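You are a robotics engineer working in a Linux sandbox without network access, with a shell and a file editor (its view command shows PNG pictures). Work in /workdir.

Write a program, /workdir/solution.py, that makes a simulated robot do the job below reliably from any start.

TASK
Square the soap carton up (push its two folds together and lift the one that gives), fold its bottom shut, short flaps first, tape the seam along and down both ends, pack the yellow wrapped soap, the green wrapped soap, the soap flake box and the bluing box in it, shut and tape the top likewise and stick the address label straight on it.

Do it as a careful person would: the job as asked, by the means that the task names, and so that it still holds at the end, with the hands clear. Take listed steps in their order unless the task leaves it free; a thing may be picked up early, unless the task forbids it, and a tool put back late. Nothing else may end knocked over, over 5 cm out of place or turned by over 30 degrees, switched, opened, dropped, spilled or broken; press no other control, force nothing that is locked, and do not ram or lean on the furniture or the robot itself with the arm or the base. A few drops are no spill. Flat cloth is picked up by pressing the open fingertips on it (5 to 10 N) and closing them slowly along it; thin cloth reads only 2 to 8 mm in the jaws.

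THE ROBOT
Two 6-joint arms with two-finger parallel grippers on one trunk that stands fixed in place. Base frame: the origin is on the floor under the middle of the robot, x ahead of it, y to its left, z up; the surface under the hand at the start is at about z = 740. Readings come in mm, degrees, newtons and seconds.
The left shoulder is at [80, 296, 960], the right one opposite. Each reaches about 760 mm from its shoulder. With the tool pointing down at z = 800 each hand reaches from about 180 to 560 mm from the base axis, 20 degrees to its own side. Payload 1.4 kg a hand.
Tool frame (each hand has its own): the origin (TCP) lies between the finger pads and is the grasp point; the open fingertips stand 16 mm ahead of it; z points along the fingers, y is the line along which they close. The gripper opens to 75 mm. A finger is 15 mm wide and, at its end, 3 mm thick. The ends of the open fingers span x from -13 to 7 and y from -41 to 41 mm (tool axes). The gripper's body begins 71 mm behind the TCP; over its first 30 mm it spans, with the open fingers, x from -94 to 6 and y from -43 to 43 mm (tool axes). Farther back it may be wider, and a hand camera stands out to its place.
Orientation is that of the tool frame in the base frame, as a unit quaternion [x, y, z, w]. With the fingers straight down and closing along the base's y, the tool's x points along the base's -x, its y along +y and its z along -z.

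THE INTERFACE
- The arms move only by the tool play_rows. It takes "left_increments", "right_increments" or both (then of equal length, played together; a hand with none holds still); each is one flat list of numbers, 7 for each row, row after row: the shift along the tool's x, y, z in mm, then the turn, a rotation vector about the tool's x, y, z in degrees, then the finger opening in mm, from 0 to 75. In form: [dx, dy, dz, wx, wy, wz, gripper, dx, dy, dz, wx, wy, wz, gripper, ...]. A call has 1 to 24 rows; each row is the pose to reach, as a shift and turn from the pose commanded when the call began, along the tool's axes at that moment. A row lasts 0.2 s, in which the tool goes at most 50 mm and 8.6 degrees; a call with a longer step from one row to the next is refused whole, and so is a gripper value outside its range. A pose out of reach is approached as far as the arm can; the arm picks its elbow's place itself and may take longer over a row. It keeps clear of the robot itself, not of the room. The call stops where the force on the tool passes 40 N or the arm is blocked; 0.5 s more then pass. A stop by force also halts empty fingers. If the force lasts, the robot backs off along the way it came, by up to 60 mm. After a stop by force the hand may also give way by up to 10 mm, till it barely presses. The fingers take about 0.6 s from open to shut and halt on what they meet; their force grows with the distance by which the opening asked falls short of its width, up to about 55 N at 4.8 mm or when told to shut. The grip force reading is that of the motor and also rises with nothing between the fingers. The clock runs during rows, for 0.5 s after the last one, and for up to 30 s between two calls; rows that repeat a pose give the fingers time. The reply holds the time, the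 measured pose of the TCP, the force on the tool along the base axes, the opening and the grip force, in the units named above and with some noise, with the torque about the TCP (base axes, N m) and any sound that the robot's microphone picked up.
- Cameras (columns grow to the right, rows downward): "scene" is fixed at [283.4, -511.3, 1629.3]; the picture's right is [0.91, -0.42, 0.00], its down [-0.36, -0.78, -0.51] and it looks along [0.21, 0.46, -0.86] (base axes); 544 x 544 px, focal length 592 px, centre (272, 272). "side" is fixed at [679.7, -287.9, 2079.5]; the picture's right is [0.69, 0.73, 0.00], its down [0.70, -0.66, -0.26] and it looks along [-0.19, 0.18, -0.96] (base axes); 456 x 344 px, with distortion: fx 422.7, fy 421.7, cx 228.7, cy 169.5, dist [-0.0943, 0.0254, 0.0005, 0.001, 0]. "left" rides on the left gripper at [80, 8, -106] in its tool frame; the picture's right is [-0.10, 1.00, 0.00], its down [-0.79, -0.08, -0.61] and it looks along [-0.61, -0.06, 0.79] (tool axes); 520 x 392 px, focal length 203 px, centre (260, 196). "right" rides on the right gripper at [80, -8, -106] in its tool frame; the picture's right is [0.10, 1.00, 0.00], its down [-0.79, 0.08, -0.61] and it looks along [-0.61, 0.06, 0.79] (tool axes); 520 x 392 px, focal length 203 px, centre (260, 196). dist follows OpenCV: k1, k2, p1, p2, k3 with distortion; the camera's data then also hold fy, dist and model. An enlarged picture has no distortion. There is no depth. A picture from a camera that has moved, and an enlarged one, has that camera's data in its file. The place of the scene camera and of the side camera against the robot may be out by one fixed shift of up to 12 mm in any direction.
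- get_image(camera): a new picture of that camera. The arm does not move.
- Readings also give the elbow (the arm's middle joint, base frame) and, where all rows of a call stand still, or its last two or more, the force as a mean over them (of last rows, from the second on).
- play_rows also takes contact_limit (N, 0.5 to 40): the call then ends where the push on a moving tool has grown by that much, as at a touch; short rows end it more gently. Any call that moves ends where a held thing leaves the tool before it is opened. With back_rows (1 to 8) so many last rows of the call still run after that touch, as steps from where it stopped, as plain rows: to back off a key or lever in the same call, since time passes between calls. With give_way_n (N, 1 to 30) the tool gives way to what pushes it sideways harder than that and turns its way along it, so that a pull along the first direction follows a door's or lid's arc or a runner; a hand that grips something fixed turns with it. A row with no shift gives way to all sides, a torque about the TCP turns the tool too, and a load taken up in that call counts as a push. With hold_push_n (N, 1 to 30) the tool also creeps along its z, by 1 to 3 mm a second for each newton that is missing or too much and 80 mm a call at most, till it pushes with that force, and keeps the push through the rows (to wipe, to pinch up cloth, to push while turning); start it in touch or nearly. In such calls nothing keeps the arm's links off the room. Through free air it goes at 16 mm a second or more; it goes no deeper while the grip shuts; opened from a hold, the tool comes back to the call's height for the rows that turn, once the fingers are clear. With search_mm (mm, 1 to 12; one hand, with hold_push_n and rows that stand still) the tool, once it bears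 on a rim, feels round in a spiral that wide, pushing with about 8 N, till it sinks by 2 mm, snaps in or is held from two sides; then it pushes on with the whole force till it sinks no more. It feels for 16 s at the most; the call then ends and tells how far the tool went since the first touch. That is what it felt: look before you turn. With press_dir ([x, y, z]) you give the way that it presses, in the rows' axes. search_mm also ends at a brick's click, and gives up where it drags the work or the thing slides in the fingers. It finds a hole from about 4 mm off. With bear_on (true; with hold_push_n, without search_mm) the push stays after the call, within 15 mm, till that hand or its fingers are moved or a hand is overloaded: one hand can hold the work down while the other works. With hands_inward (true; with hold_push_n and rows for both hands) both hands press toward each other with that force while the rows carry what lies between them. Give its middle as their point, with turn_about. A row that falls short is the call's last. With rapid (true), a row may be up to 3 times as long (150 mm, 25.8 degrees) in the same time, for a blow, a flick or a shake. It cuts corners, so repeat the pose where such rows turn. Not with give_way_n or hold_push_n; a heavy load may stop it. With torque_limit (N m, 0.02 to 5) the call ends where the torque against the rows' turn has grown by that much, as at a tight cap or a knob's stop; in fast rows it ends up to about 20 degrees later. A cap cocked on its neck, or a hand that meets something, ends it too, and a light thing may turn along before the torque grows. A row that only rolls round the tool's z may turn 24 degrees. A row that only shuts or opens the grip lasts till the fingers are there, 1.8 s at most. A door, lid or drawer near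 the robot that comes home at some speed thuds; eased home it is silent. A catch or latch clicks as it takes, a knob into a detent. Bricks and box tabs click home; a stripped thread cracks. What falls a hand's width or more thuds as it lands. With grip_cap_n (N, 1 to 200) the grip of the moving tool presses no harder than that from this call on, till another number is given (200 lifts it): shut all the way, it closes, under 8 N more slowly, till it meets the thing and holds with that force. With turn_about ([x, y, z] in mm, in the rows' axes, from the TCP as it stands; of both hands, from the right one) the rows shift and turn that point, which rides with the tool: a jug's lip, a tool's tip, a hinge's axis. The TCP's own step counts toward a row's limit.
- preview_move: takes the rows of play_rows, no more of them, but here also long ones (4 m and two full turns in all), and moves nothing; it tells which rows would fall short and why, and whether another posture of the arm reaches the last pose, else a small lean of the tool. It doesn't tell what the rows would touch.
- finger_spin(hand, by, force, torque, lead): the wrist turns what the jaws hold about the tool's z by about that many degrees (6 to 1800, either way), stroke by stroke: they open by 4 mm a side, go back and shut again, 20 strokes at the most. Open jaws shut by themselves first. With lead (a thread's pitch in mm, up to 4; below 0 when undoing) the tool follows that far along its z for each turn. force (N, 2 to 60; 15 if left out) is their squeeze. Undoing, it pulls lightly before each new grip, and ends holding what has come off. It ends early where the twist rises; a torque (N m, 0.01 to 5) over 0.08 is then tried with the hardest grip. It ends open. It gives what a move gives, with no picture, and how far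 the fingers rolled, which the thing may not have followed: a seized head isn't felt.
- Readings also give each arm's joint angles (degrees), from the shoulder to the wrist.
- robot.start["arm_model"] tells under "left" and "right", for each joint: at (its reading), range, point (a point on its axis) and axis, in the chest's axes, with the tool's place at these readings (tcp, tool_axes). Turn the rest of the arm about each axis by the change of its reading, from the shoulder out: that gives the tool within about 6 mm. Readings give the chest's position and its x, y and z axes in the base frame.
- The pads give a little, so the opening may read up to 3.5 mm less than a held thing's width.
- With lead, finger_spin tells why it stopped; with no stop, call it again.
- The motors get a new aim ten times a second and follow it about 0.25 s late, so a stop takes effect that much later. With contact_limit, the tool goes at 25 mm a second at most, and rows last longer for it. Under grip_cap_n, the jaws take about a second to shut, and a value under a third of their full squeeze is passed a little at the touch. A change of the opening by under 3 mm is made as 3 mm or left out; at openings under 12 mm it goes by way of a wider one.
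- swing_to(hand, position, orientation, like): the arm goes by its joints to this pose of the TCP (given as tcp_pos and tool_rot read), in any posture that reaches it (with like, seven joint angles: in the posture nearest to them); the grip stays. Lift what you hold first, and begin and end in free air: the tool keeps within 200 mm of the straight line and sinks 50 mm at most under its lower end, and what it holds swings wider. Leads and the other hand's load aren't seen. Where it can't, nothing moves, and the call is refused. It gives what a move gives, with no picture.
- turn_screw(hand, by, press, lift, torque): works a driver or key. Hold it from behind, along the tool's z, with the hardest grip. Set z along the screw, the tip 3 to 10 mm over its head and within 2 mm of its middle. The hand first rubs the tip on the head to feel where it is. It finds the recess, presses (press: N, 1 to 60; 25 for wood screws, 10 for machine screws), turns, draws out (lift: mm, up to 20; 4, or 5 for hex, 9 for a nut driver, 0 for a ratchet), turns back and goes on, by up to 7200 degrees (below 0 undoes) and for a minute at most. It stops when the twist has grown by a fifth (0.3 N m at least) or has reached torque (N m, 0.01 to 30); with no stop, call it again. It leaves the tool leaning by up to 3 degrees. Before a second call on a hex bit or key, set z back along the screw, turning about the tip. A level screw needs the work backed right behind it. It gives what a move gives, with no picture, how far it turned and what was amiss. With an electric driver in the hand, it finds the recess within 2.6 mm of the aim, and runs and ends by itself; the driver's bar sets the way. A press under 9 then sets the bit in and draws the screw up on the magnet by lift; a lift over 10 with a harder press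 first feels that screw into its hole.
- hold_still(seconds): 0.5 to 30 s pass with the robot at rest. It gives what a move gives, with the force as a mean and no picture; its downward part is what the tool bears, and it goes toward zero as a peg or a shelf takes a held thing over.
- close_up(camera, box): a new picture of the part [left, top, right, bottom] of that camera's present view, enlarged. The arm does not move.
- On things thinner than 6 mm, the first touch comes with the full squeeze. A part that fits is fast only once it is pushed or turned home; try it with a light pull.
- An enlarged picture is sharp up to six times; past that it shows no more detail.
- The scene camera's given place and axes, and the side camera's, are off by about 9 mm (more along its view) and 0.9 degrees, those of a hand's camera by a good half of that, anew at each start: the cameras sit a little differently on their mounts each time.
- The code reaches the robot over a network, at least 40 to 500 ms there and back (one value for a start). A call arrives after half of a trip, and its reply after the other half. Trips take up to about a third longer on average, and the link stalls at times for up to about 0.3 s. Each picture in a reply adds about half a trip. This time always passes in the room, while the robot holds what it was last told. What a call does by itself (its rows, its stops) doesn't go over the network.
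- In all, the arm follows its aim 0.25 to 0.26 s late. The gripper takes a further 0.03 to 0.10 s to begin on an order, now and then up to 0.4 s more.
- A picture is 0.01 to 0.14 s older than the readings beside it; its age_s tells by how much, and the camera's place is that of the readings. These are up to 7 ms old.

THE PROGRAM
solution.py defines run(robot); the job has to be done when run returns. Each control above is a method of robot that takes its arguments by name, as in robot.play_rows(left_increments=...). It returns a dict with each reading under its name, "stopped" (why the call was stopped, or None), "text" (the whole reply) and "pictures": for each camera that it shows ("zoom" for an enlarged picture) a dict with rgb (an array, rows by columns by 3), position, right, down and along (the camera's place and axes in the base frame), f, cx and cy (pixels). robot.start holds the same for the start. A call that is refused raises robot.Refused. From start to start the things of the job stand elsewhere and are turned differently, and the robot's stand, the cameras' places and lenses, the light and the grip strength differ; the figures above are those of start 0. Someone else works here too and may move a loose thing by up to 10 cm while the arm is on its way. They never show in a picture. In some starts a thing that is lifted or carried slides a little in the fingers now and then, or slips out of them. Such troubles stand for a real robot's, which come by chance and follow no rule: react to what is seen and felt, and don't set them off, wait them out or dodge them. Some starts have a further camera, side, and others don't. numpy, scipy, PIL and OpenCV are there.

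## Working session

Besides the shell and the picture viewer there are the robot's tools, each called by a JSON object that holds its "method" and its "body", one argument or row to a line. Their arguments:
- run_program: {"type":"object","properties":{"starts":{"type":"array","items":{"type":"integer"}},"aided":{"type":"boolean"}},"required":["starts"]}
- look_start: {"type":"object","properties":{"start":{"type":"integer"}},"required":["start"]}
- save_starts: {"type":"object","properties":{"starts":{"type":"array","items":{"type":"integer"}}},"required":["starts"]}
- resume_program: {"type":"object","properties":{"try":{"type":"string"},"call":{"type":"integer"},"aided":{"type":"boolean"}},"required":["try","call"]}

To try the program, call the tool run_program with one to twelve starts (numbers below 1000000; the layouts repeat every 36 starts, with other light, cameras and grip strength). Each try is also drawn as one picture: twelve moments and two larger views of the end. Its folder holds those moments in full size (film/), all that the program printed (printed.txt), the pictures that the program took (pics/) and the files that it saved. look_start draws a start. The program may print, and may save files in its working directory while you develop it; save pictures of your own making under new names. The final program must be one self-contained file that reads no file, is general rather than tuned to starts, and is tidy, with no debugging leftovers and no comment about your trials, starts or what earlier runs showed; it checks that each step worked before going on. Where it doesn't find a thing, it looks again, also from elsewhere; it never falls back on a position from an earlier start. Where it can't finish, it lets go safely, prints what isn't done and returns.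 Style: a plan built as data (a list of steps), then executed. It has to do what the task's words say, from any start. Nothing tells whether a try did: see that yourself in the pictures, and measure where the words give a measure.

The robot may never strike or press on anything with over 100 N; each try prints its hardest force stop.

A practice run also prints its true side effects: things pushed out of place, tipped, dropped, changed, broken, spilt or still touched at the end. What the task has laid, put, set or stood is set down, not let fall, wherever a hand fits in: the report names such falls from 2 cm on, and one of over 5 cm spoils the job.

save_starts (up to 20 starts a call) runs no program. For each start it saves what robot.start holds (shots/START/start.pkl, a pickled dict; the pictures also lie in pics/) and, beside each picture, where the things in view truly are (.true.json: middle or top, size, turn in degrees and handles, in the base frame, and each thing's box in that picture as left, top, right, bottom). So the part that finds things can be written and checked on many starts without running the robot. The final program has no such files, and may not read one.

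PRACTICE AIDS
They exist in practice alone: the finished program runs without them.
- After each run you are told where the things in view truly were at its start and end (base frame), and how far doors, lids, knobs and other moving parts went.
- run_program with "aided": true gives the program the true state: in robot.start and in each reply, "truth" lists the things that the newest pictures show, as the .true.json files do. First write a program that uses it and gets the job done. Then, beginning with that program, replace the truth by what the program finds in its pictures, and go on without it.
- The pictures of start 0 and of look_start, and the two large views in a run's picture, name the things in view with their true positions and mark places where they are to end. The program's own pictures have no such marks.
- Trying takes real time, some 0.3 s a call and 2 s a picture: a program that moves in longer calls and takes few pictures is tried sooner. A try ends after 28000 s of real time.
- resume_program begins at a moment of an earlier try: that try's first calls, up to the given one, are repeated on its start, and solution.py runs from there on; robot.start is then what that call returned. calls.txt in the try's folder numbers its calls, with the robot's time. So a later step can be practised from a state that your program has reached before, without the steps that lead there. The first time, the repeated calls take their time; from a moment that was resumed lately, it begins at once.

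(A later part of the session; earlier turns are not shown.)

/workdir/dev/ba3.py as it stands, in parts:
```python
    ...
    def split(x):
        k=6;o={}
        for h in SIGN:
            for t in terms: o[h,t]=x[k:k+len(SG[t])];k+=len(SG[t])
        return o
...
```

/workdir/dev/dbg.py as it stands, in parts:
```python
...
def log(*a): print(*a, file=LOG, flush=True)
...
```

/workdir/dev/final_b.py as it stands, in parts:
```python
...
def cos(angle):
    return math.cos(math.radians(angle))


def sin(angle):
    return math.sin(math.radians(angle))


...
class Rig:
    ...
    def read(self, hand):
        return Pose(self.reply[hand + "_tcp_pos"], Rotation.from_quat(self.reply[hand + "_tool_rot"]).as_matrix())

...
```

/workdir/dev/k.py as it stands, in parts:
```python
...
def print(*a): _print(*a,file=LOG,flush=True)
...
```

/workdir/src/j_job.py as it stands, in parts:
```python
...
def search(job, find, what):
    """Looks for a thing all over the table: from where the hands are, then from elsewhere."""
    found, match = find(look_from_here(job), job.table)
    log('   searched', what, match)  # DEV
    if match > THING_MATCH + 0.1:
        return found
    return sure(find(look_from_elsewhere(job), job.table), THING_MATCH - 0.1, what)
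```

View /workdir/dev/t.png

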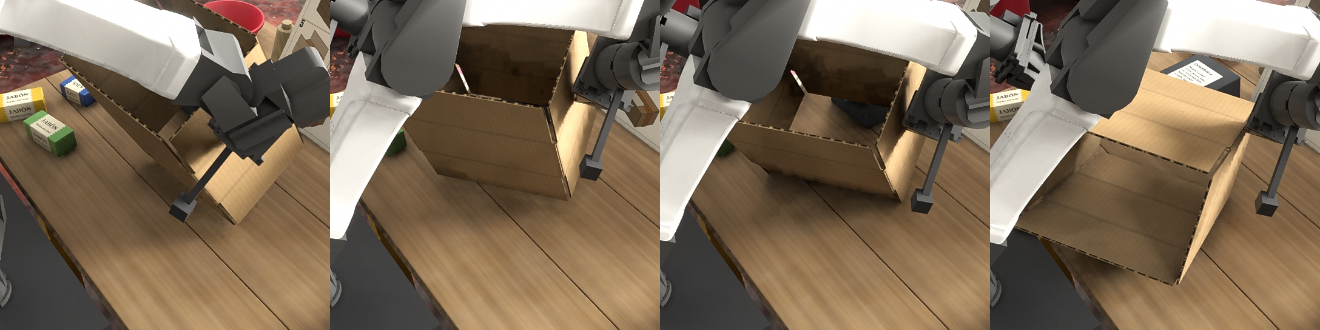

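```bash
cd /workdir; python3 - <<'EOF'
import re, glob, numpy as np, math
for f in sorted(glob.glob('runs/0[78]*/log.txt')):
    t = open(f).read()
    m = re.search(r'--- \d+ turn it bottom up(.*?)(?:DONE|TROUBLE)', t, re.S)
    w = re.search(r'work \[ *([\d.]+) +(-[\d.]+)', t)
    if not m or not w: continue
    out = []
    W = np.array([float(w[1]), float(w[2])]); c, s = math.cos(math.radians(35)), math.sin(math.radians(35))
    for p, top, wall in re.findall(r'carry TRUE \[(.*?)\] yaw \S+ top \[(.*?)\] walls (\S+)', m[1])[:3]:
        p = np.array(p.split(), float); top = np.array(top.split(), float); d = p[:2] - W
        out.append('t %3.0f x %4.0f y %3.0f z %3.0f w %s' % (math.degrees(math.atan2(top[0] * c + top[1] * s, -top[2])), d[0] * c + d[1] * s, -d[0] * s + d[1] * c, p[2] - 740, wall[:4]))
    if out: print(f[5:17], ' | '.join(out))
EOF
sed -n 60,100p src/l_square.py
```

```text
071_start76/ t -21 x  -39 y -27 z 171 w 87.8 | t -11 x    7 y  -5 z 169 w 87.8 | t   0 x    1 y  -4 z 136 w 85.3
071_start77/ t  -8 x   40 y  70 z 172 w 89.2 | t -11 x    9 y  -2 z 170 w 89.2 | t   0 x    2 y  -3 z 136 w 89.2
071_start78/ t -21 x  -26 y -30 z 174 w 91.8 | t  -7 x   10 y  -1 z 169 w 91.8 | t   0 x    1 y  -1 z 136 w 90.1
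071_start79/ t  -7 x   40 y  91 z 174 w 91.7 | t -10 x    9 y  -2 z 173 w 91.7 | t   0 x    1 y  -2 z 136 w 92.9
072_start101 t -25 x  -19 y -15 z 174 w 91.9 | t  -9 x    7 y  -1 z 168 w 91.9 | t   0 x    1 y  -4 z 136 w 90.4
072_start107 t  -7 x   12 y   8 z 172 w 91.4 | t -12 x    8 y  -1 z 172 w 91.4 | t   0 x    2 y  -1 z 136 w 91.5
072_start112 t -11 x  -21 y -23 z 171 w 92.4 | t -10 x    6 y  -2 z 168 w 92.4 | t   0 x    0 y  -2 z 136 w 93.2
073_start109 t -15 x   20 y  23 z 173 w 89.8 | t -11 x    6 y  -4 z 172 w 89.7 | t   0 x   -0 y  -3 z 136 w 89.6
073_start116 t  -8 x   37 y  36 z 176 w 91.9 | t -11 x    5 y  -2 z 172 w 91.9 | t   0 x   -0 y  -2 z 136 w 93.1
073_start117 t -15 x   17 y  11 z 172 w 91.0 | t -11 x    9 y  -2 z 171 w 91.0 | t   0 x    2 y  -3 z 136 w 90.8
073_start118 t -16 x    3 y -35 z 173 w 92.1 | t  -7 x    9 y  -1 z 170 w 92.1 | t   0 x    1 y  -2 z 136 w 91.0
073_start119 t -15 x    1 y   4 z 172 w 90.4 | t -12 x    8 y  -3 z 169 w 90.4 | t   0 x    2 y  -2 z 136 w 90.7
073_start120 t -20 x  -14 y -17 z 174 w 92.2 | t  -7 x    8 y  -1 z 168 w 92.2 | t   0 x    0 y  -3 z 136 w 90.8
073_start121 t  -5 x   21 y  23 z 168 w 91.9 | t  -6 x    8 y  -2 z 168 w 91.9 | t   0 x    2 y  -4 z 136 w 90.5
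073_start122 t -12 x   35 y  11 z 171 w 89.8 | t -14 x    5 y  -1 z 171 w 89.8 | t   0 x    1 y  -2 z 136 w 88.7
074_start123 t -19 x   40 y  58 z 176 w 92.1 | t  -5 x    9 y  -1 z 172 w 92.1 | t   0 x    0 y  -2 z 136 w 90.6
074_start124 t -15 x    1 y  11 z 174 w 90.3 | t  -7 x   10 y  -2 z 172 w 90.3 | t   0 x    2 y  -2 z 136 w 88.8
074_start125 t  -4 x  -11 y  -3 z 170 w 92.4 | t  -7 x    8 y  -3 z 170 w 92.4 | t   0 x    3 y  -4 z 136 w 91.6
074_start126 t -10 x   -8 y -18 z 175 w 89.0 | t  -9 x    8 y  -4 z 174 w 89.0 | t   0 x    0 y  -4 z 136 w 87.0
074_start127 t -12 x   23 y -47 z 172 w 91.6 | t -14 x    8 y  -5 z 168 w 91.6 | t   0 x    3 y  -5 z 136 w 93.5
074_start128 t -13 x   27 y  25 z 168 w 92.5 | t -12 x    2 y -11 z 167 w 92.5 | t   0 x   -2 y -12 z 136 w 92.4
074_start129 t -13 x   18 y  37 z 172 w 87.2 | t -15 x    7 y  -2 z 170 w 87.2 | t   0 x    1 y  -2 z 136 w 91.3
074_start130 t  -5 x   54 y  78 z 172 w 92.7 | t  -8 x   12 y  -0 z 171 w 92.7 | t   0 x    2 y  -2 z 136 w 92.8
074_start131 t -24 x  -30 y -42 z 173 w 92.2 | t  -8 x    6 y  -3 z 168 w 92.2 | t   0 x   -0 y  -3 z 136 w 90.5
074_start132 t -24 x   12 y  22 z 175 w 90.7 | t  -6 x    7 y  -2 z 172 w 90.7 | t   0 x   -1 y  -4 z 136 w 87.8
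074_start133 t  -9 x   28 y -26 z 172 w 92.1 | t  -9 x    8 y  -3 z 166 w 92.1 | t   0 x    4 y  -4 z 136 w 91.4
074_start134 t -10 x   -6 y -10 z 170 w 89.8 | t -13 x    6 y  -2 z 171 w 89.8 | t   0 x   -2 y  -3 z 136 w 91.7
075_start108 t -11 x   55 y 110 z 172 w 90.5 | t  -8 x    7 y  -0 z 169 w 90.5 | t   0 x    0 y  -3 z 136 w 88.9
075_start125 t  -8 x  -12 y   3 z 172 w 90.7 | t  -9 x    8 y  -2 z 174 w 90.7 | t   0 x    1 y  -2 z 136 w 89.5
075_start127 t  -8 x   30 y -39 z 171 w 90.6 | t -12 x    8 y  -3 z 166 w 90.5 | t   0 x    5 y  -6 z 136 w 88.2
075_start131 t -22 x  -32 y -42 z 174 w 90.8 | t  -9 x    6 y  -2 z 170 w 90.8 | t   0 x   -1 y  -3 z 136 w 89.7
075_start134 t -14 x   -6 y -20 z 170 w 86.4 | t -14 x    6 y  -2 z 171 w 86.4 | t   0 x   -3 y  -4 z 136 w 87.4
075_start135 t -10 x   20 y  -2 z 170 w 90.3 | t -11 x    8 y  -3 z 170 w 90.3 | t   0 x    3 y  -5 z 136 w 89.0
075_start136 t -13 x  -34 y   6 z 176 w 89.6 | t  -1 x    9 y  -2 z 177 w 89.6 | t   0 x   -6 y  -1 z 137 w 87.4
075_start138 t  19 x   13 y -34 z 183 w 90.1 | t  -2 x   15 y  -2 z 174 w 86.0 | t   0 x   -0 y  -1 z 136 w 85.2
075_start139 t  -8 x  -22 y -60 z 170 w 89.6 | t -10 x    9 y  -3 z 168 w 89.6 | t   0 x    3 y  -3 z 136 w 88.4
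075_start140 t  -9 x  -40 y -28 z 169 w 89.9 | t -10 x    9 y  -4 z 168 w 89.9 | t   0 x    3 y  -4 z 136 w 89.2
075_start141 t  -9 x  -23 y  19 z 173 w 90.8 | t  -8 x    8 y  -3 z 174 w 90.8 | t   0 x    0 y  -3 z 136 w 90.5
075_start142 t -12 x   15 y -27 z 172 w 88.5 | t -10 x    9 y  -4 z 169 w 88.5 | t   0 x    3 y  -5 z 136 w 87.3
078_start146 t  -9 x   33 y -20 z 174 w 92.8 | t  -7 x    7 y  -2 z 171 w 92.8 | t   0 x   -1 y  -3 z 136 w 92.9
078_start147 t  90 x   11 y  36 z  87 w 79.1 | t  90 x   11 y  36 z  87 w 79.1 | t  90 x    9 y  35 z  87 w 78.1
078_start149 t -11 x   34 y  66 z 172 w 88.8 | t -12 x    9 y  -2 z 169 w 88.8 | t   0 x    0 y  -4 z 136 w 88.8
078_start150 t -20 x  -25 y -26 z 172 w 92.5 | t -10 x    8 y  -2 z 168 w 92.5 | t   0 x    2 y  -3 z 136 w 91.0
078_start152 t -13 x   37 y  44 z 177 w 92.4 | t  -8 x    4 y  -1 z 176 w 92.4 | t   0 x   -5 y  -2 z 136 w 92.3
078_start158 t -10 x   33 y   9 z 173 w 90.9 | t -12 x    6 y  -4 z 172 w 90.9 | t   0 x    1 y  -4 z 136 w 91.6
078_start164 t  -9 x   32 y  21 z 172 w 92.9 | t -11 x    9 y  -2 z 170 w 92.9 | t   0 x    3 y  -2 z 136 w 94.8
078_start168 t -12 x   23 y  13 z 172 w 90.6 | t -10 x    6 y  -3 z 172 w 90.5 | t   0 x   -0 y  -3 z 136 w 88.0
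078_start173 t -11 x  -37 y -40 z 170 w 88.0 | t -12 x   10 y  -3 z 170 w 88.0 | t   0 x    5 y  -4 z 136 w 87.4
078_start175 t -15 x  -19 y -50 z 175 w 92.8 | t  -6 x    8 y  -2 z 168 w 92.8 | t   0 x   -1 y  -2 z 136 w 91.6
078_start178 t -17 x   11 y -21 z 173 w 91.2 | t  -9 x    8 y  -3 z 170 w 91.2 | t   0 x    2 y  -4 z 136 w 89.8
078_start179 t -12 x   16 y  15 z 172 w 92.5 | t -15 x    8 y  -3 z 171 w 92.5 | t   0 x    1 y  -5 z 136 w 97.0
080_start180 t -10 x   60 y 110 z 173 w 92.2 | t  -5 x    9 y  -0 z 172 w 92.2 | t   0 x   -1 y  -1 z 136 w 89.7
080_start181 t -11 x   21 y  21 z 172 w 88.9 | t -11 x    6 y  -2 z 170 w 88.9 | t   0 x    1 y  -3 z 136 w 86.7
080_start187 t  -8 x   43 y  98 z 175 w 92.7 | t  -6 x    9 y  -0 z 175 w 92.7 | t   0 x   -2 y  -1 z 136 w 90.4
080_start189 t -10 x   18 y   9 z 170 w 91.0 | t -10 x    8 y  -1 z 169 w 91.0 | t   0 x    4 y  -4 z 136 w 88.7
080_start190 t -11 x    3 y -37 z 171 w 91.5 | t  -7 x    8 y  -1 z 170 w 91.5 | t   0 x   -0 y  -3 z 136 w 90.3
080_start191 t -16 x    7 y   5 z 170 w 91.6 | t -15 x    6 y  -3 z 168 w 91.6 | t   0 x    3 y  -5 z 136 w 92.6
080_start192 t -17 x  -16 y -18 z 174 w 92.5 | t  -6 x    8 y  -1 z 169 w 92.5 | t   0 x   -1 y  -3 z 136 w 91.3
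080_start193 t -14 x   13 y  26 z 174 w 92.2 | t  -4 x   10 y  -2 z 173 w 92.2 | t   0 x   -0 y  -3 z 136 w 90.6
080_start194 t  -6 x   27 y  12 z 170 w 90.1 | t  -9 x    4 y  -1 z 170 w 90.1 | t   0 x    0 y  -2 z 136 w 88.0
080_start195 t -12 x   55 y  38 z 170 w 89.4 | t -12 x    7 y  -1 z 167 w 89.4 | t   0 x    4 y  -3 z 136 w 89.4
080_start196 t  -6 x   16 y  21 z 173 w 93.3 | t  -8 x   10 y  -1 z 172 w 93.3 | t   0 x    2 y  -2 z 136 w 92.5
    """Where to square the carton, how to draw it there and where to work on it: in easy reach,
    clear of the feeder and the gun, and with few goods in the way."""
    rig, things, start = job.rig, job.things(), job.carton.front()
    fixed = np.vstack([block.dots() for block in things["feeder"] + things["gun"]])
    goods = [good.dots() for good in job.goods.values()]
    room_now = np.minimum(clearances(fixed, [flat_block(start)]) - 1, 15)

    def crowding(zone, wanted):
        return np.max(wanted - clearances(fixed, zone), initial=0) + 1.5 * sum(clearances(g, zone).min() < 12 for g in goods)

    def work_cost(work):
        off_table = max(0, job.table.near + 135 - work.p[0])
        return crowding(working_zone(work), 22) + math.dist(work.p[:2], (420, -175)) / 8 + off_table / 3

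    job.work = min((Pose((x, y, TABLE), rz(35)) for x in range(385, 441, 11) for y in range(-215, -140, 10)), key=work_cost)
    options = []
    for x, y, yaw in itertools.product(range(370, 441, 14), range(-246, -60, 16), (0, 4, 8)):
        front = Pose((x, y, TABLE), rz(yaw))
        cost = crowding(squaring_zone(front), 15) + max(0, job.table.near + 90 - x) + math.dist((x, y), (400, -170)) / 40
        options.append((cost, front))
    best = np.inf, None, None
    for cost, front in sorted(options, key=lambda option: option[0]):
        if cost > best[0]:
            break
        pressed = {"left": at_fold("left", front, 122, 0, RAMP, (-20, -12)), "right": at_fold("right", front, -286, 36, 0, (22, 0))}
        rooms = [rig.room(h, pose) for h, pose in pressed.items()] + [corner_spin(rig, front)[1]]
        cost += max(0, 10 - min(rooms)) * 1.5
        for route in drag_routes(start, front):
            best = min(best, (cost + crowding(drag_zone(route), room_now) + len(route) / 3, front, route), key=lambda b: b[0])
    cost, job.square_at, job.route = best
    job.zone = drag_zone(job.route) + needed_room(job)
    log('places', job.square_at.p, heading(job.square_at.R[:, 0]), 'route', len(job.route), 'work', job.work.p, 'cost %.1f %.1f' % (cost, work_cost(job.work)))  # DEV


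def in_way(job, name):
    return clearances(job.goods[name].dots(), job.zone[:-1]).min() < 8


def make_room(job):
    """Sets aside the goods that lie where the carton and the hands will need room."""
    choose_places(job)
```

```bash
cd /workdir; python3 dev/cv.py 083 1042 -l 985 1290
```

```text
464:1000 465:1002 466:1002Z 467:1002Z 468:1003I 469:1008 470:1012 471:1015 472:1017 473:1021 474:1023 475:1024 476:1026 477:1029 478:1034 479:1036 480:1036Z 481:1037Z 482:1038I 483:1046 484:1047Z 485:1047I 486:1048I 487:1055 488:1056 489:1058 490:1060 491:1063 492:1065 493:1075hold_still 494:1077 495:1079 496:1080 497:1081Z 498:1081I 499:1082I 500:1091 501:1091Z 502:1092I 503:1092I 504:1099 505:1101 506:1103 507:1104 508:1106 509:1109 510:1112 511:1115 512:1125hold_still 513:1127 514:1128 515:1130 516:1130Z 517:1131I 518:1132I 519:1138 520:1139 521:1146 522:1146Z 523:1146Z 524:1147Z 525:1158 526:1158Z 527:1158I 528:1159Z 529:1162 530:1163 531:1165 532:1167 533:1168 534:1171 535:1175 536:1185hold_still 537:1186 538:1188 539:1190 540:1190Z 541:1191I 542:1191Z 543:1197 544:1198 545:1204 546:1204Z 547:1205Z 548:1205Z 549:1215 550:1215Z 551:1216I 552:1216Z 553:1222 554:1224 555:1226 556:1228 557:1230 558:1234 559:1243hold_still 560:1245 561:1247 562:1248 563:1249Z 564:1250I 565:1250Z 566:1257 567:1258Z 568:1258I 569:1258Z 570:1261 571:1263 572:1265 573:1268 574:1268Z 575:1269I 576:1270Z 577:1279 578:1281 579:1281Z 580:1282I 581:1285 582:1286 583:1288 584:1289
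```

```bash
cd /workdir; python3 dev/cv.py 083 1042 -l 900 1000; H=300 C=4 python3 dev/cv.py 083 1042:484-486,497-499,501-503,516-518,522-524,540-542,546-548,563-565
```

```text
429:901 430:903 431:905 432:911 433:913 434:913Z 435:914Z 436:914I 437:923 438:923Z 439:924I 440:924I 441:933 442:934 443:936 444:937 445:939 446:940 447:944 448:948 449:957hold_still 450:960 451:961 452:962 453:964 454:967 455:968swing_to 456:969swing_to 457:974 458:974Z 459:975Z 460:975Z 461:978I 462:978I 463:979I
24
```

View /workdir/dev/t.png

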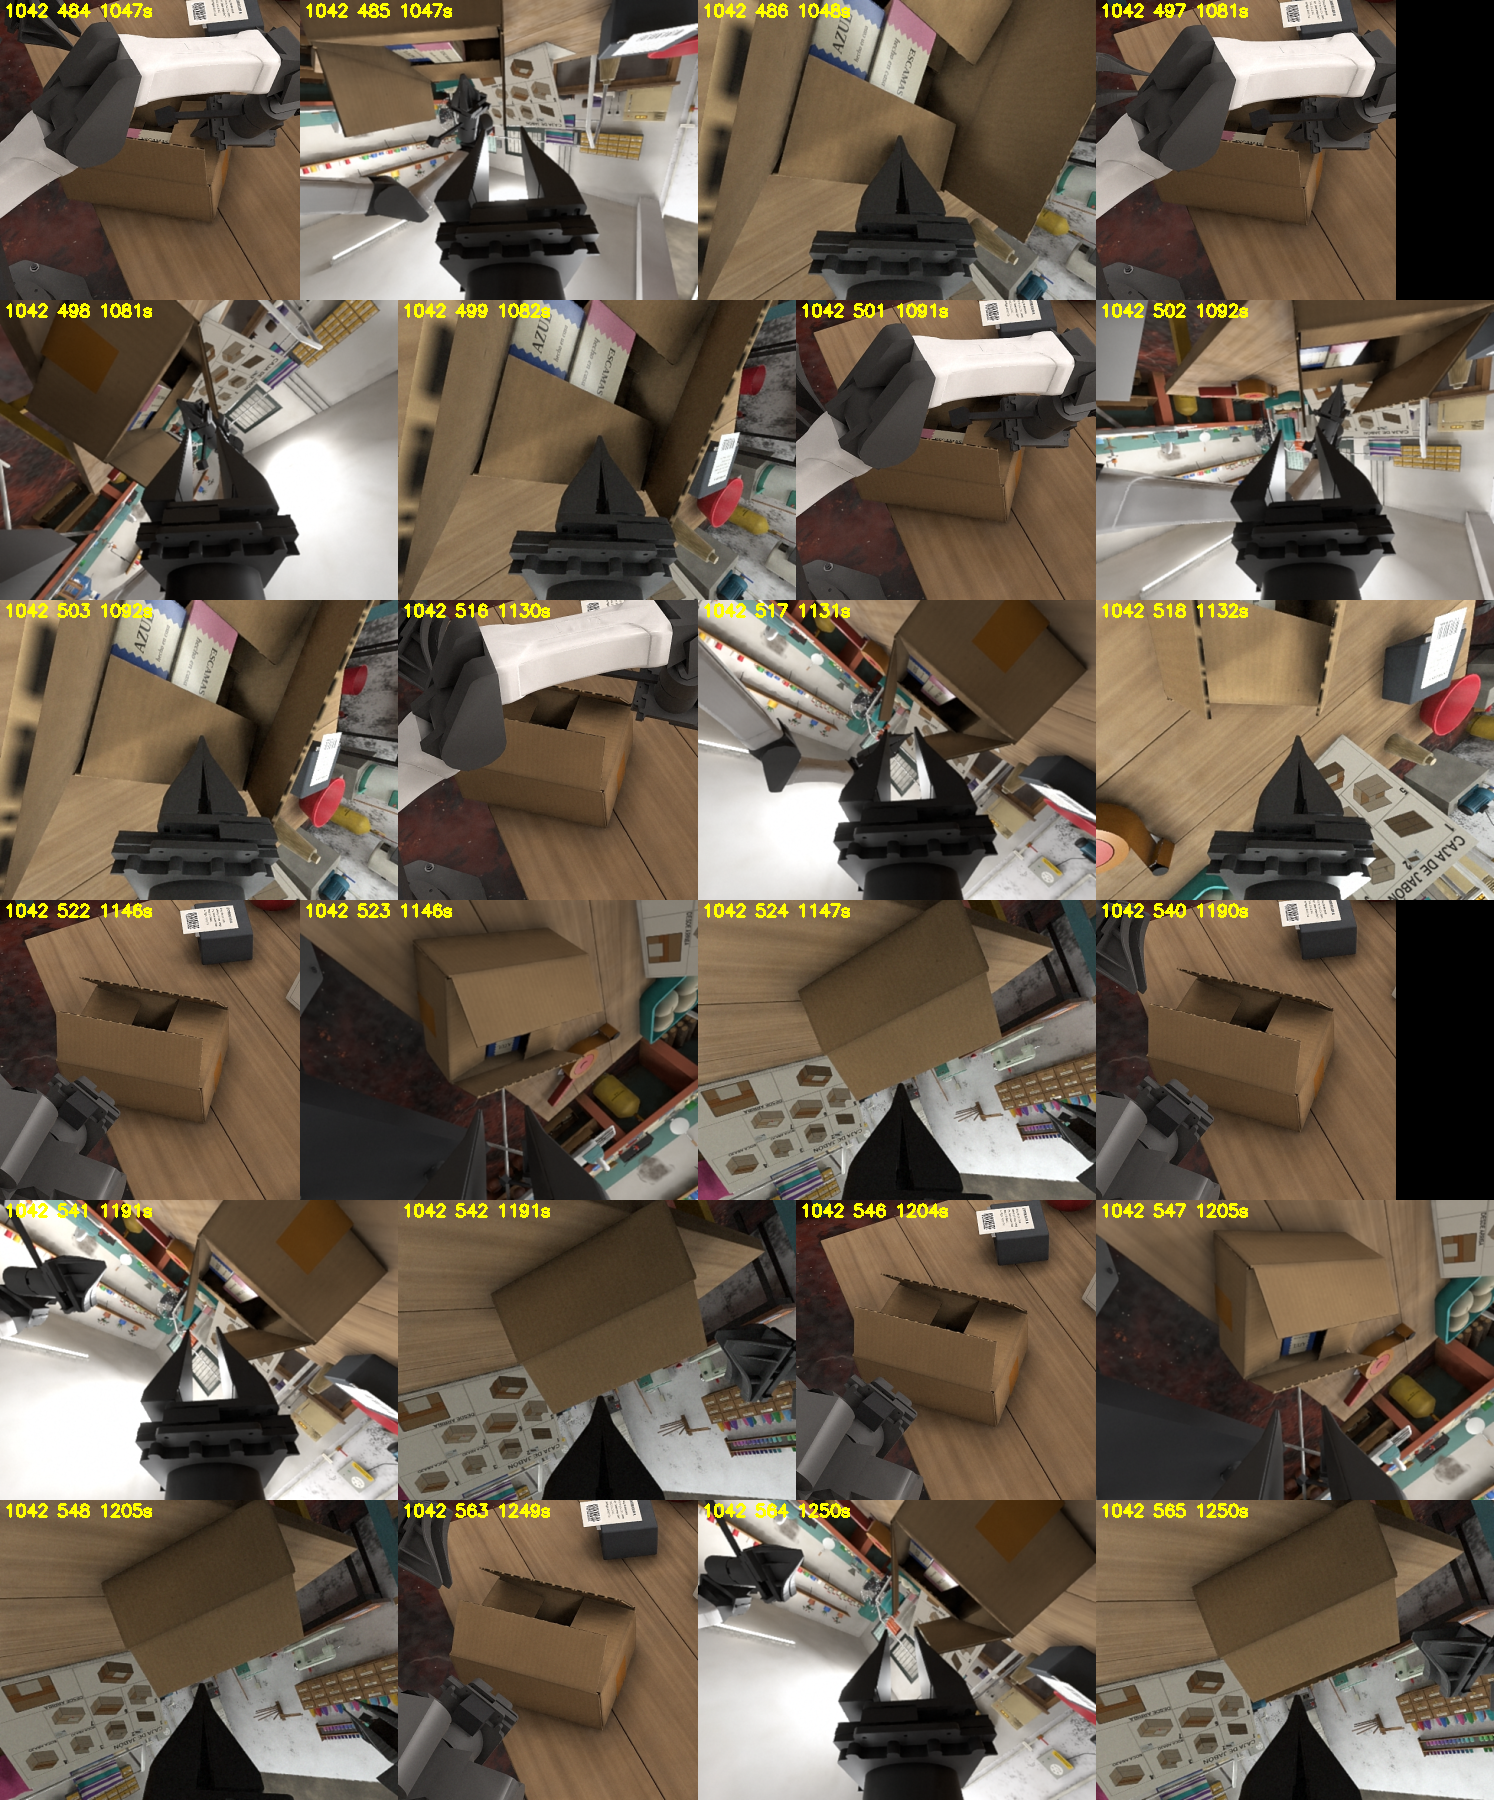

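```bash
cd /workdir; H=330 C=3 python3 dev/cv.py 083 1042:438-440,458-460,466-468; cat runs/083_start1042/calls.txt | sed -n 440,456p | tr '\n' ';'
```

```text
9
440 924.5 s get_image;441 932.9 s play_rows;442 934.2 s play_rows;443 936.1 s play_rows;444 937.4 s play_rows;445 938.6 s play_rows;446 940.5 s play_rows;447 944.2 s play_rows;448 947.5 s play_rows;449 957.3 s hold_still;450 959.6 s play_rows;451 960.7 s play_rows;452 962.5 s play_rows;453 963.6 s play_rows;454 966.8 s play_rows;455 967.9 s swing_to;456 969.1 s swing_to;
```

View /workdir/dev/t.png

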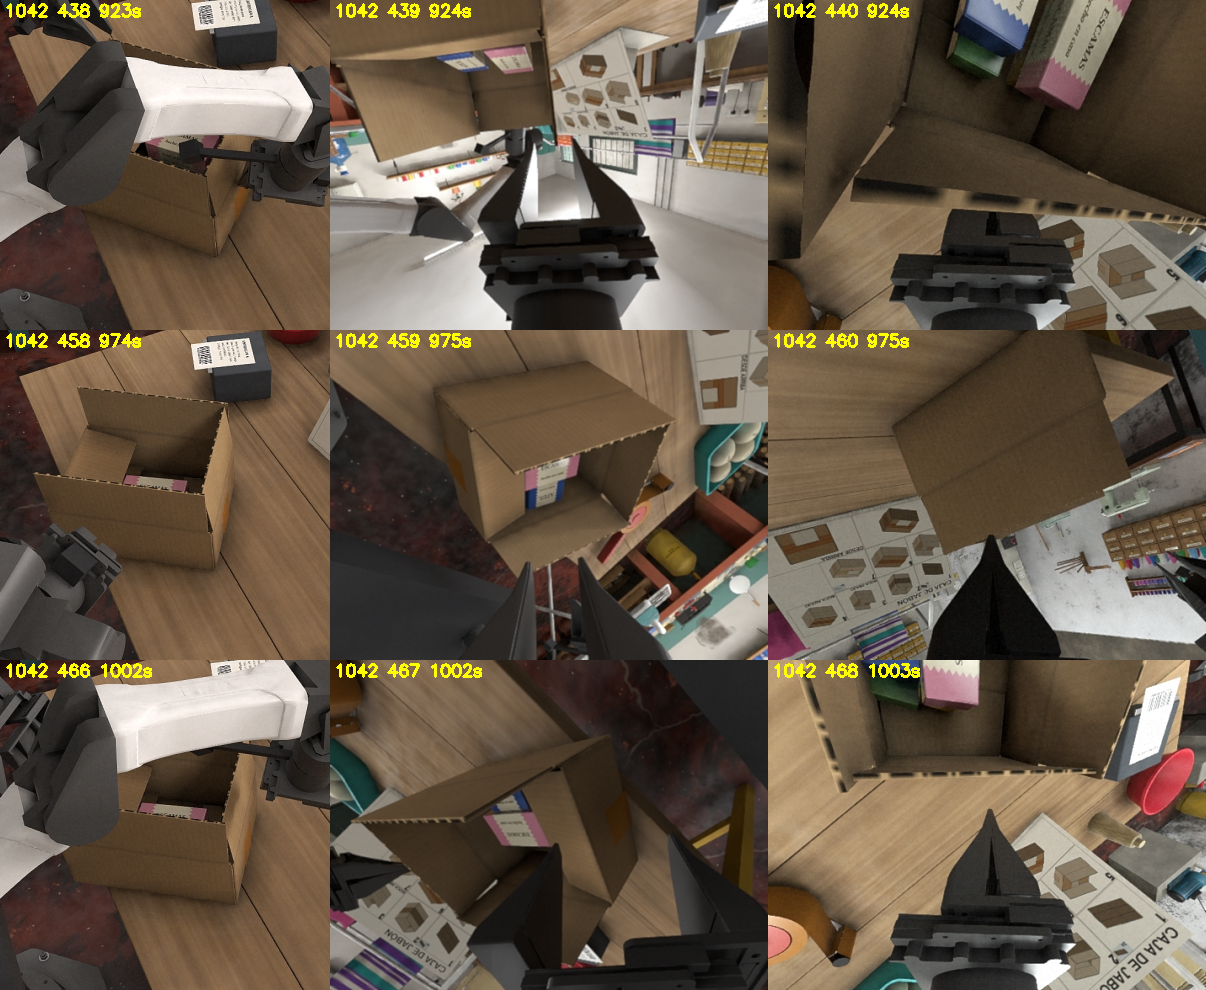

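```bash
cd /workdir; python3 dev/cv.py 083 1042 -l 850 925;  H=330 C=3 python3 dev/cv.py 083 1042:414-440
```

```text
404:853 405:854Z 406:854Z 407:855I 408:861 409:863 410:864 411:866 412:867 413:869 414:871 415:872 416:874 417:876 418:876Z 419:877Z 420:882 421:883Z 422:883I 423:884I 424:886 425:890 426:892 427:895 428:899 429:901 430:903 431:905 432:911 433:913 434:913Z 435:914Z 436:914I 437:923 438:923Z 439:924I 440:924I
11
```

View /workdir/dev/t.png

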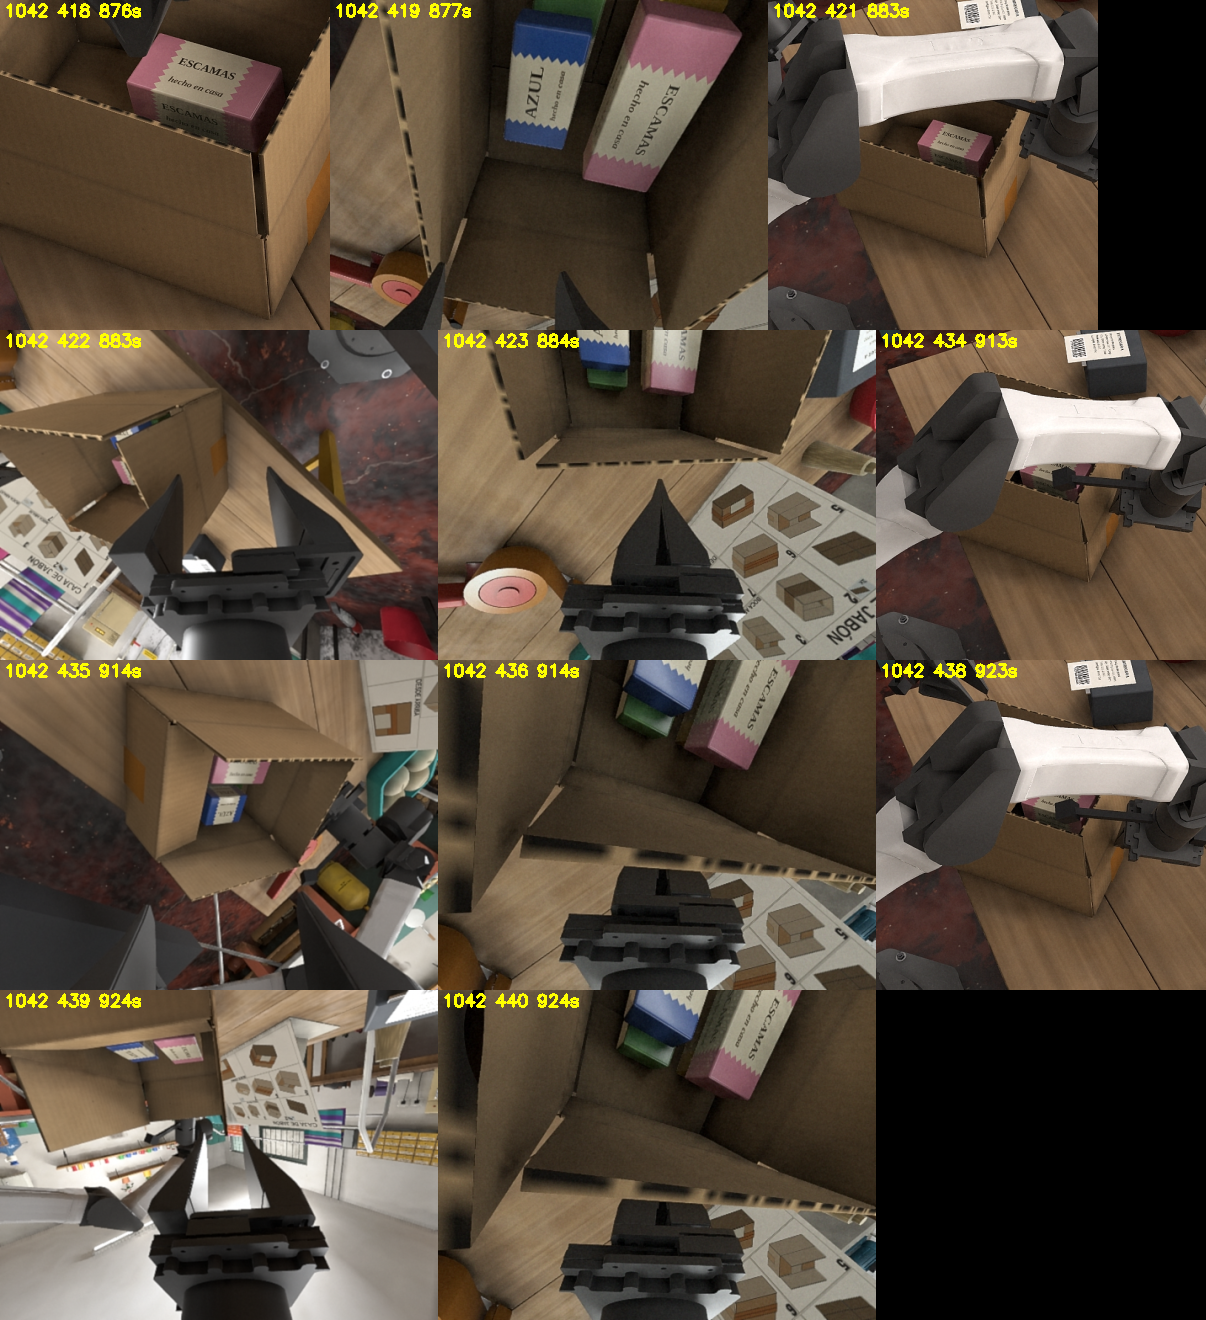

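```bash
cd /workdir && ./mkfinal && wc -l src/*.py solution.py && cat src/m_turn.py
```

```text
unused attr angle 331
2807 solution.py
07:16:06
   181 src/a_base.py
    68 src/b_shape.py
   238 src/c_calib.py
   173 src/d_rig.py
   194 src/e_plan.py
    53 src/f_carton.py
    20 src/g_gun.py
   166 src/h_see.py
   215 src/i_things.py
   217 src/j_job.py
   306 src/k_goods.py
   218 src/l_square.py
   153 src/m_turn.py
   205 src/n_flaps.py
   259 src/o_tape.py
   110 src/p_label.py
    99 src/y_run.py
  2807 solution.py
  5682 total

# ---------------------------------------------------------------- turning the carton between two fingertips

def pinch_pose(axis, hand, x, gap=0.0):
    """Closed fingertips on a short wall, where the y of axis meets it."""
    slant, swing, roll = x
    normal, along = -SIDE[hand] * axis.R[:, 1], axis.R @ vec(sin(swing), 0, -cos(swing))
    axes = tool_axes(along * sin(slant) - normal * cos(slant), np.cross(axis.R[:, 1], along)) @ rz(-SIDE[hand] * roll)
    return touching(axes, axis.p + normal * (HALF_LENGTH + BOARD / 2), normal, gap)


def pinching(axis, hand, x, squeeze):
    return pushing(hand, pinch_pose(axis, hand, x), squeeze * SIDE[hand] * axis.R[:, 1] + 0.6 * UP)


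def pinch_evenly(rig, box, axis, leans, squeeze):
    """Pinches with the two fingertips right across from each other, or else the open carton would be sheared.
    Gives the shift of each hand's command that this took."""
    shifts = dict.fromkeys(HANDS, np.zeros(3))

    def poses(gap):
        return {h: pinch_pose(axis, h, leans[h], gap).shifted(shifts[h]) for h in HANDS}

    def squeezing(share):
        return {h: pinching(axis, h, leans[h], share * squeeze).shifted(shifts[h]) for h in HANDS}

    def misses():
        return {h: (rig.pose(h)(TIP) - pinch_pose(axis, h, leans[h])(TIP)) @ axis.R * (1, 0, 1) @ axis.R.T for h in HANDS}

    rig.both([poses(5)], step=12, rest=2)
    for attempt in range(4):
        shifts = {h: shifts[h] - (0.8 if attempt else 1) * miss for h, miss in misses().items()}
        rig.both([poses(8), poses(-3), squeezing(0.55)], step=8)
        rig.both([squeezing(1)], step=8, rest=1)
        log('  misses', *[miss @ axis.R for miss in misses().values()])  # DEV
        uneven = np.subtract(*misses().values()) @ box.R * (1, 0, 0.4)
        if np.linalg.norm(uneven) < (0.42 + 0.2 * attempt) * squeeze:
            return shifts
    raise Trouble("the fingertips do not meet the carton evenly")


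def carry(job, stages_of, result):
    """Pinches the carton and takes the pinch through stages (lists of axes), pausing after each for it to swing
    and ending early if it has slipped out; then checks that it stands as the result should."""
    rig, squeeze = job.rig, 6.4 if result.lower == SHUT else 4.8

    def plan():
        stages, leans = stages_of(job.carton.pose), {}
        axes = [axis for stage in stages for axis in stage]
        keys = [(axes[0], 25), (axes[-1], 25), (axes[0], 0)] + [(stage[-1], 0) for stage in stages]
        for hand in HANDS:
            def stances(x):
                at_walls = [Stance({hand: pinch_pose(axis, hand, x, gap)}, [Block(axis, (330, 247, 330))]) for axis, gap in keys]
                return at_walls + [Stance({hand: pinching(axis, hand, x, 0.8 * squeeze)}, commanded=True) for axis, _ in keys[2:]]

            leans[hand] = tune(stances, (52, 40, -18), (8, 25, 4), job.obstacles("carton"))[0]
            log('  pinch', hand, leans[hand], round(DEV.strain, 1))  # DEV
        return {h: pinch_pose(axes[0], h, leans[h], 25) for h in HANDS}, leans

    def apart(axis, gap, back=0.0):
        return {h: pinch_pose(axis, h, leans[h], gap).backed(back) for h in HANDS}

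    def between_tips():
        return math.dist(*(rig.pose(h)(TIP) for h in HANDS))

    leans = approach(job, plan, dict.fromkeys(HANDS, 0))
    stages = stages_of(job.carton.pose)
    job.mishaps = [job.carton]
    shifts = pinch_evenly(rig, job.carton.pose, stages[0][0], leans, squeeze)
    dev_note(job, 'pinched')  # DEV
    job.mishaps += [Carton(lying(job.work, wall), wall, result.upper, result.lower) for wall in (88, 65)]
    job.carton, pinched = result, between_tips()
    for stage in stages:
        pinches = [{h: pinching(axis, h, leans[h], squeeze).shifted(shifts[h] / 2) for h in HANDS} for axis in stage]
        rig.both(pinches, step=9, spin=3, rest=6)
        log('  between tips %.0f %.0f' % (pinched, between_tips()))  # DEV
        dev_note(job, 'carry')  # DEV
        if between_tips() < pinched - 20:
            break
    rig.both([apart(stage[-1], 25)], step=12, rest=1)
    rig.both([apart(stage[-1], 25, 60)], step=30)
    stand_back(job)
    see_carton(job, reach=48, swing=14)
    if job.carton.lies() or job.carton.lower != result.lower:
        raise Trouble("the carton has slipped from the fingers")


def level_frame(box):
    """The frame on the table under the carton's middle, with its y along the carton's."""
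    return Pose((*box.p[:2], TABLE), rz(heading(box.R[:, 1]) - 90))


def ahead(frame, *places):
    return [frame @ Pose((x, 0, z)) for x, z in places]


def at_work(job, lower):
    """The carton as it is to stand in the work place, on open or on shut flaps."""
    return Carton(standing(*job.work.p[:2], heading(job.work.R[:, 0]), lower == SHUT), lower=lower)


def stand_up(job):
    """Lifted near its nearer end, the lying carton swings to hang by that end, and is set down so."""
    result = at_work(job, job.carton.lower)

    def stages(box):
        swing = ahead(level_frame(box), (-36, box.p[2] - TABLE - 5), (-24, 142), (4, 184), (34, 210))
        height = result.pose.p[2] - TABLE + 36
        over, *down = ahead(job.work, (12, 210), (12, height + 9), (-5, height - 3))
        return [swing, [swing[-1].towards(over, k) for k in np.linspace(0, 1, 6)], down]

    carry(job, stages, result)


def turn_bottom_up(job):
    if job.carton.lies():
        if abs(job.carton.wall - 90) > 9:
            square_up(job)
        stand_up(job)
    bring_to_work(job, 42, 16)


def turn_upright(job):
    """Lifted low and off its middle, the carton swings most of the way over, and is laid on its bottom."""
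    def stages(box):
        start = ahead(level_frame(box), (-19, box.p[2] - TABLE - 35), (-19, box.p[2] - TABLE - 15))
        return [start + ahead(job.work, (-5, 145), (0, 180)), ahead(job.work, (-45, 178), (-55, 160)),
                ahead(job.work, (-50, 137), (-15, 132), (12, 114), (32, 87), (19, 87))]

    if job.carton.lies():
        stand_up(job)
    elif job.carton.lower == OPEN:
        carry(job, stages, at_work(job, SHUT))
    bring_to_work(job)


def in_place(job, near, straight):
    far, turned = level_frame(job.carton.pose).gap(job.work)
    return far < near and turned < straight


def bring_to_work(job, near=26, straight=5.5):
    """Lifts the standing carton to the work place if it is off by more than so many mm or degrees."""
    def stages(box):
        height = box.p[2] - TABLE + 28
        start, goal = level_frame(box) @ Pose((0, 0, height)), job.work @ Pose((0, 0, height))
        return [[start] + [start.towards(goal, k).shifted(12 * UP) for k in np.linspace(0, 1, 5)] + [goal]]

    for attempt in range(3):
        if in_place(job, near + 8 * attempt, straight + attempt):
            return
        carry(job, stages, Carton(at_work(job, job.carton.lower).pose, job.carton.wall, job.carton.upper, job.carton.lower))
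    raise Trouble("the carton does not come to stand in its place")
```

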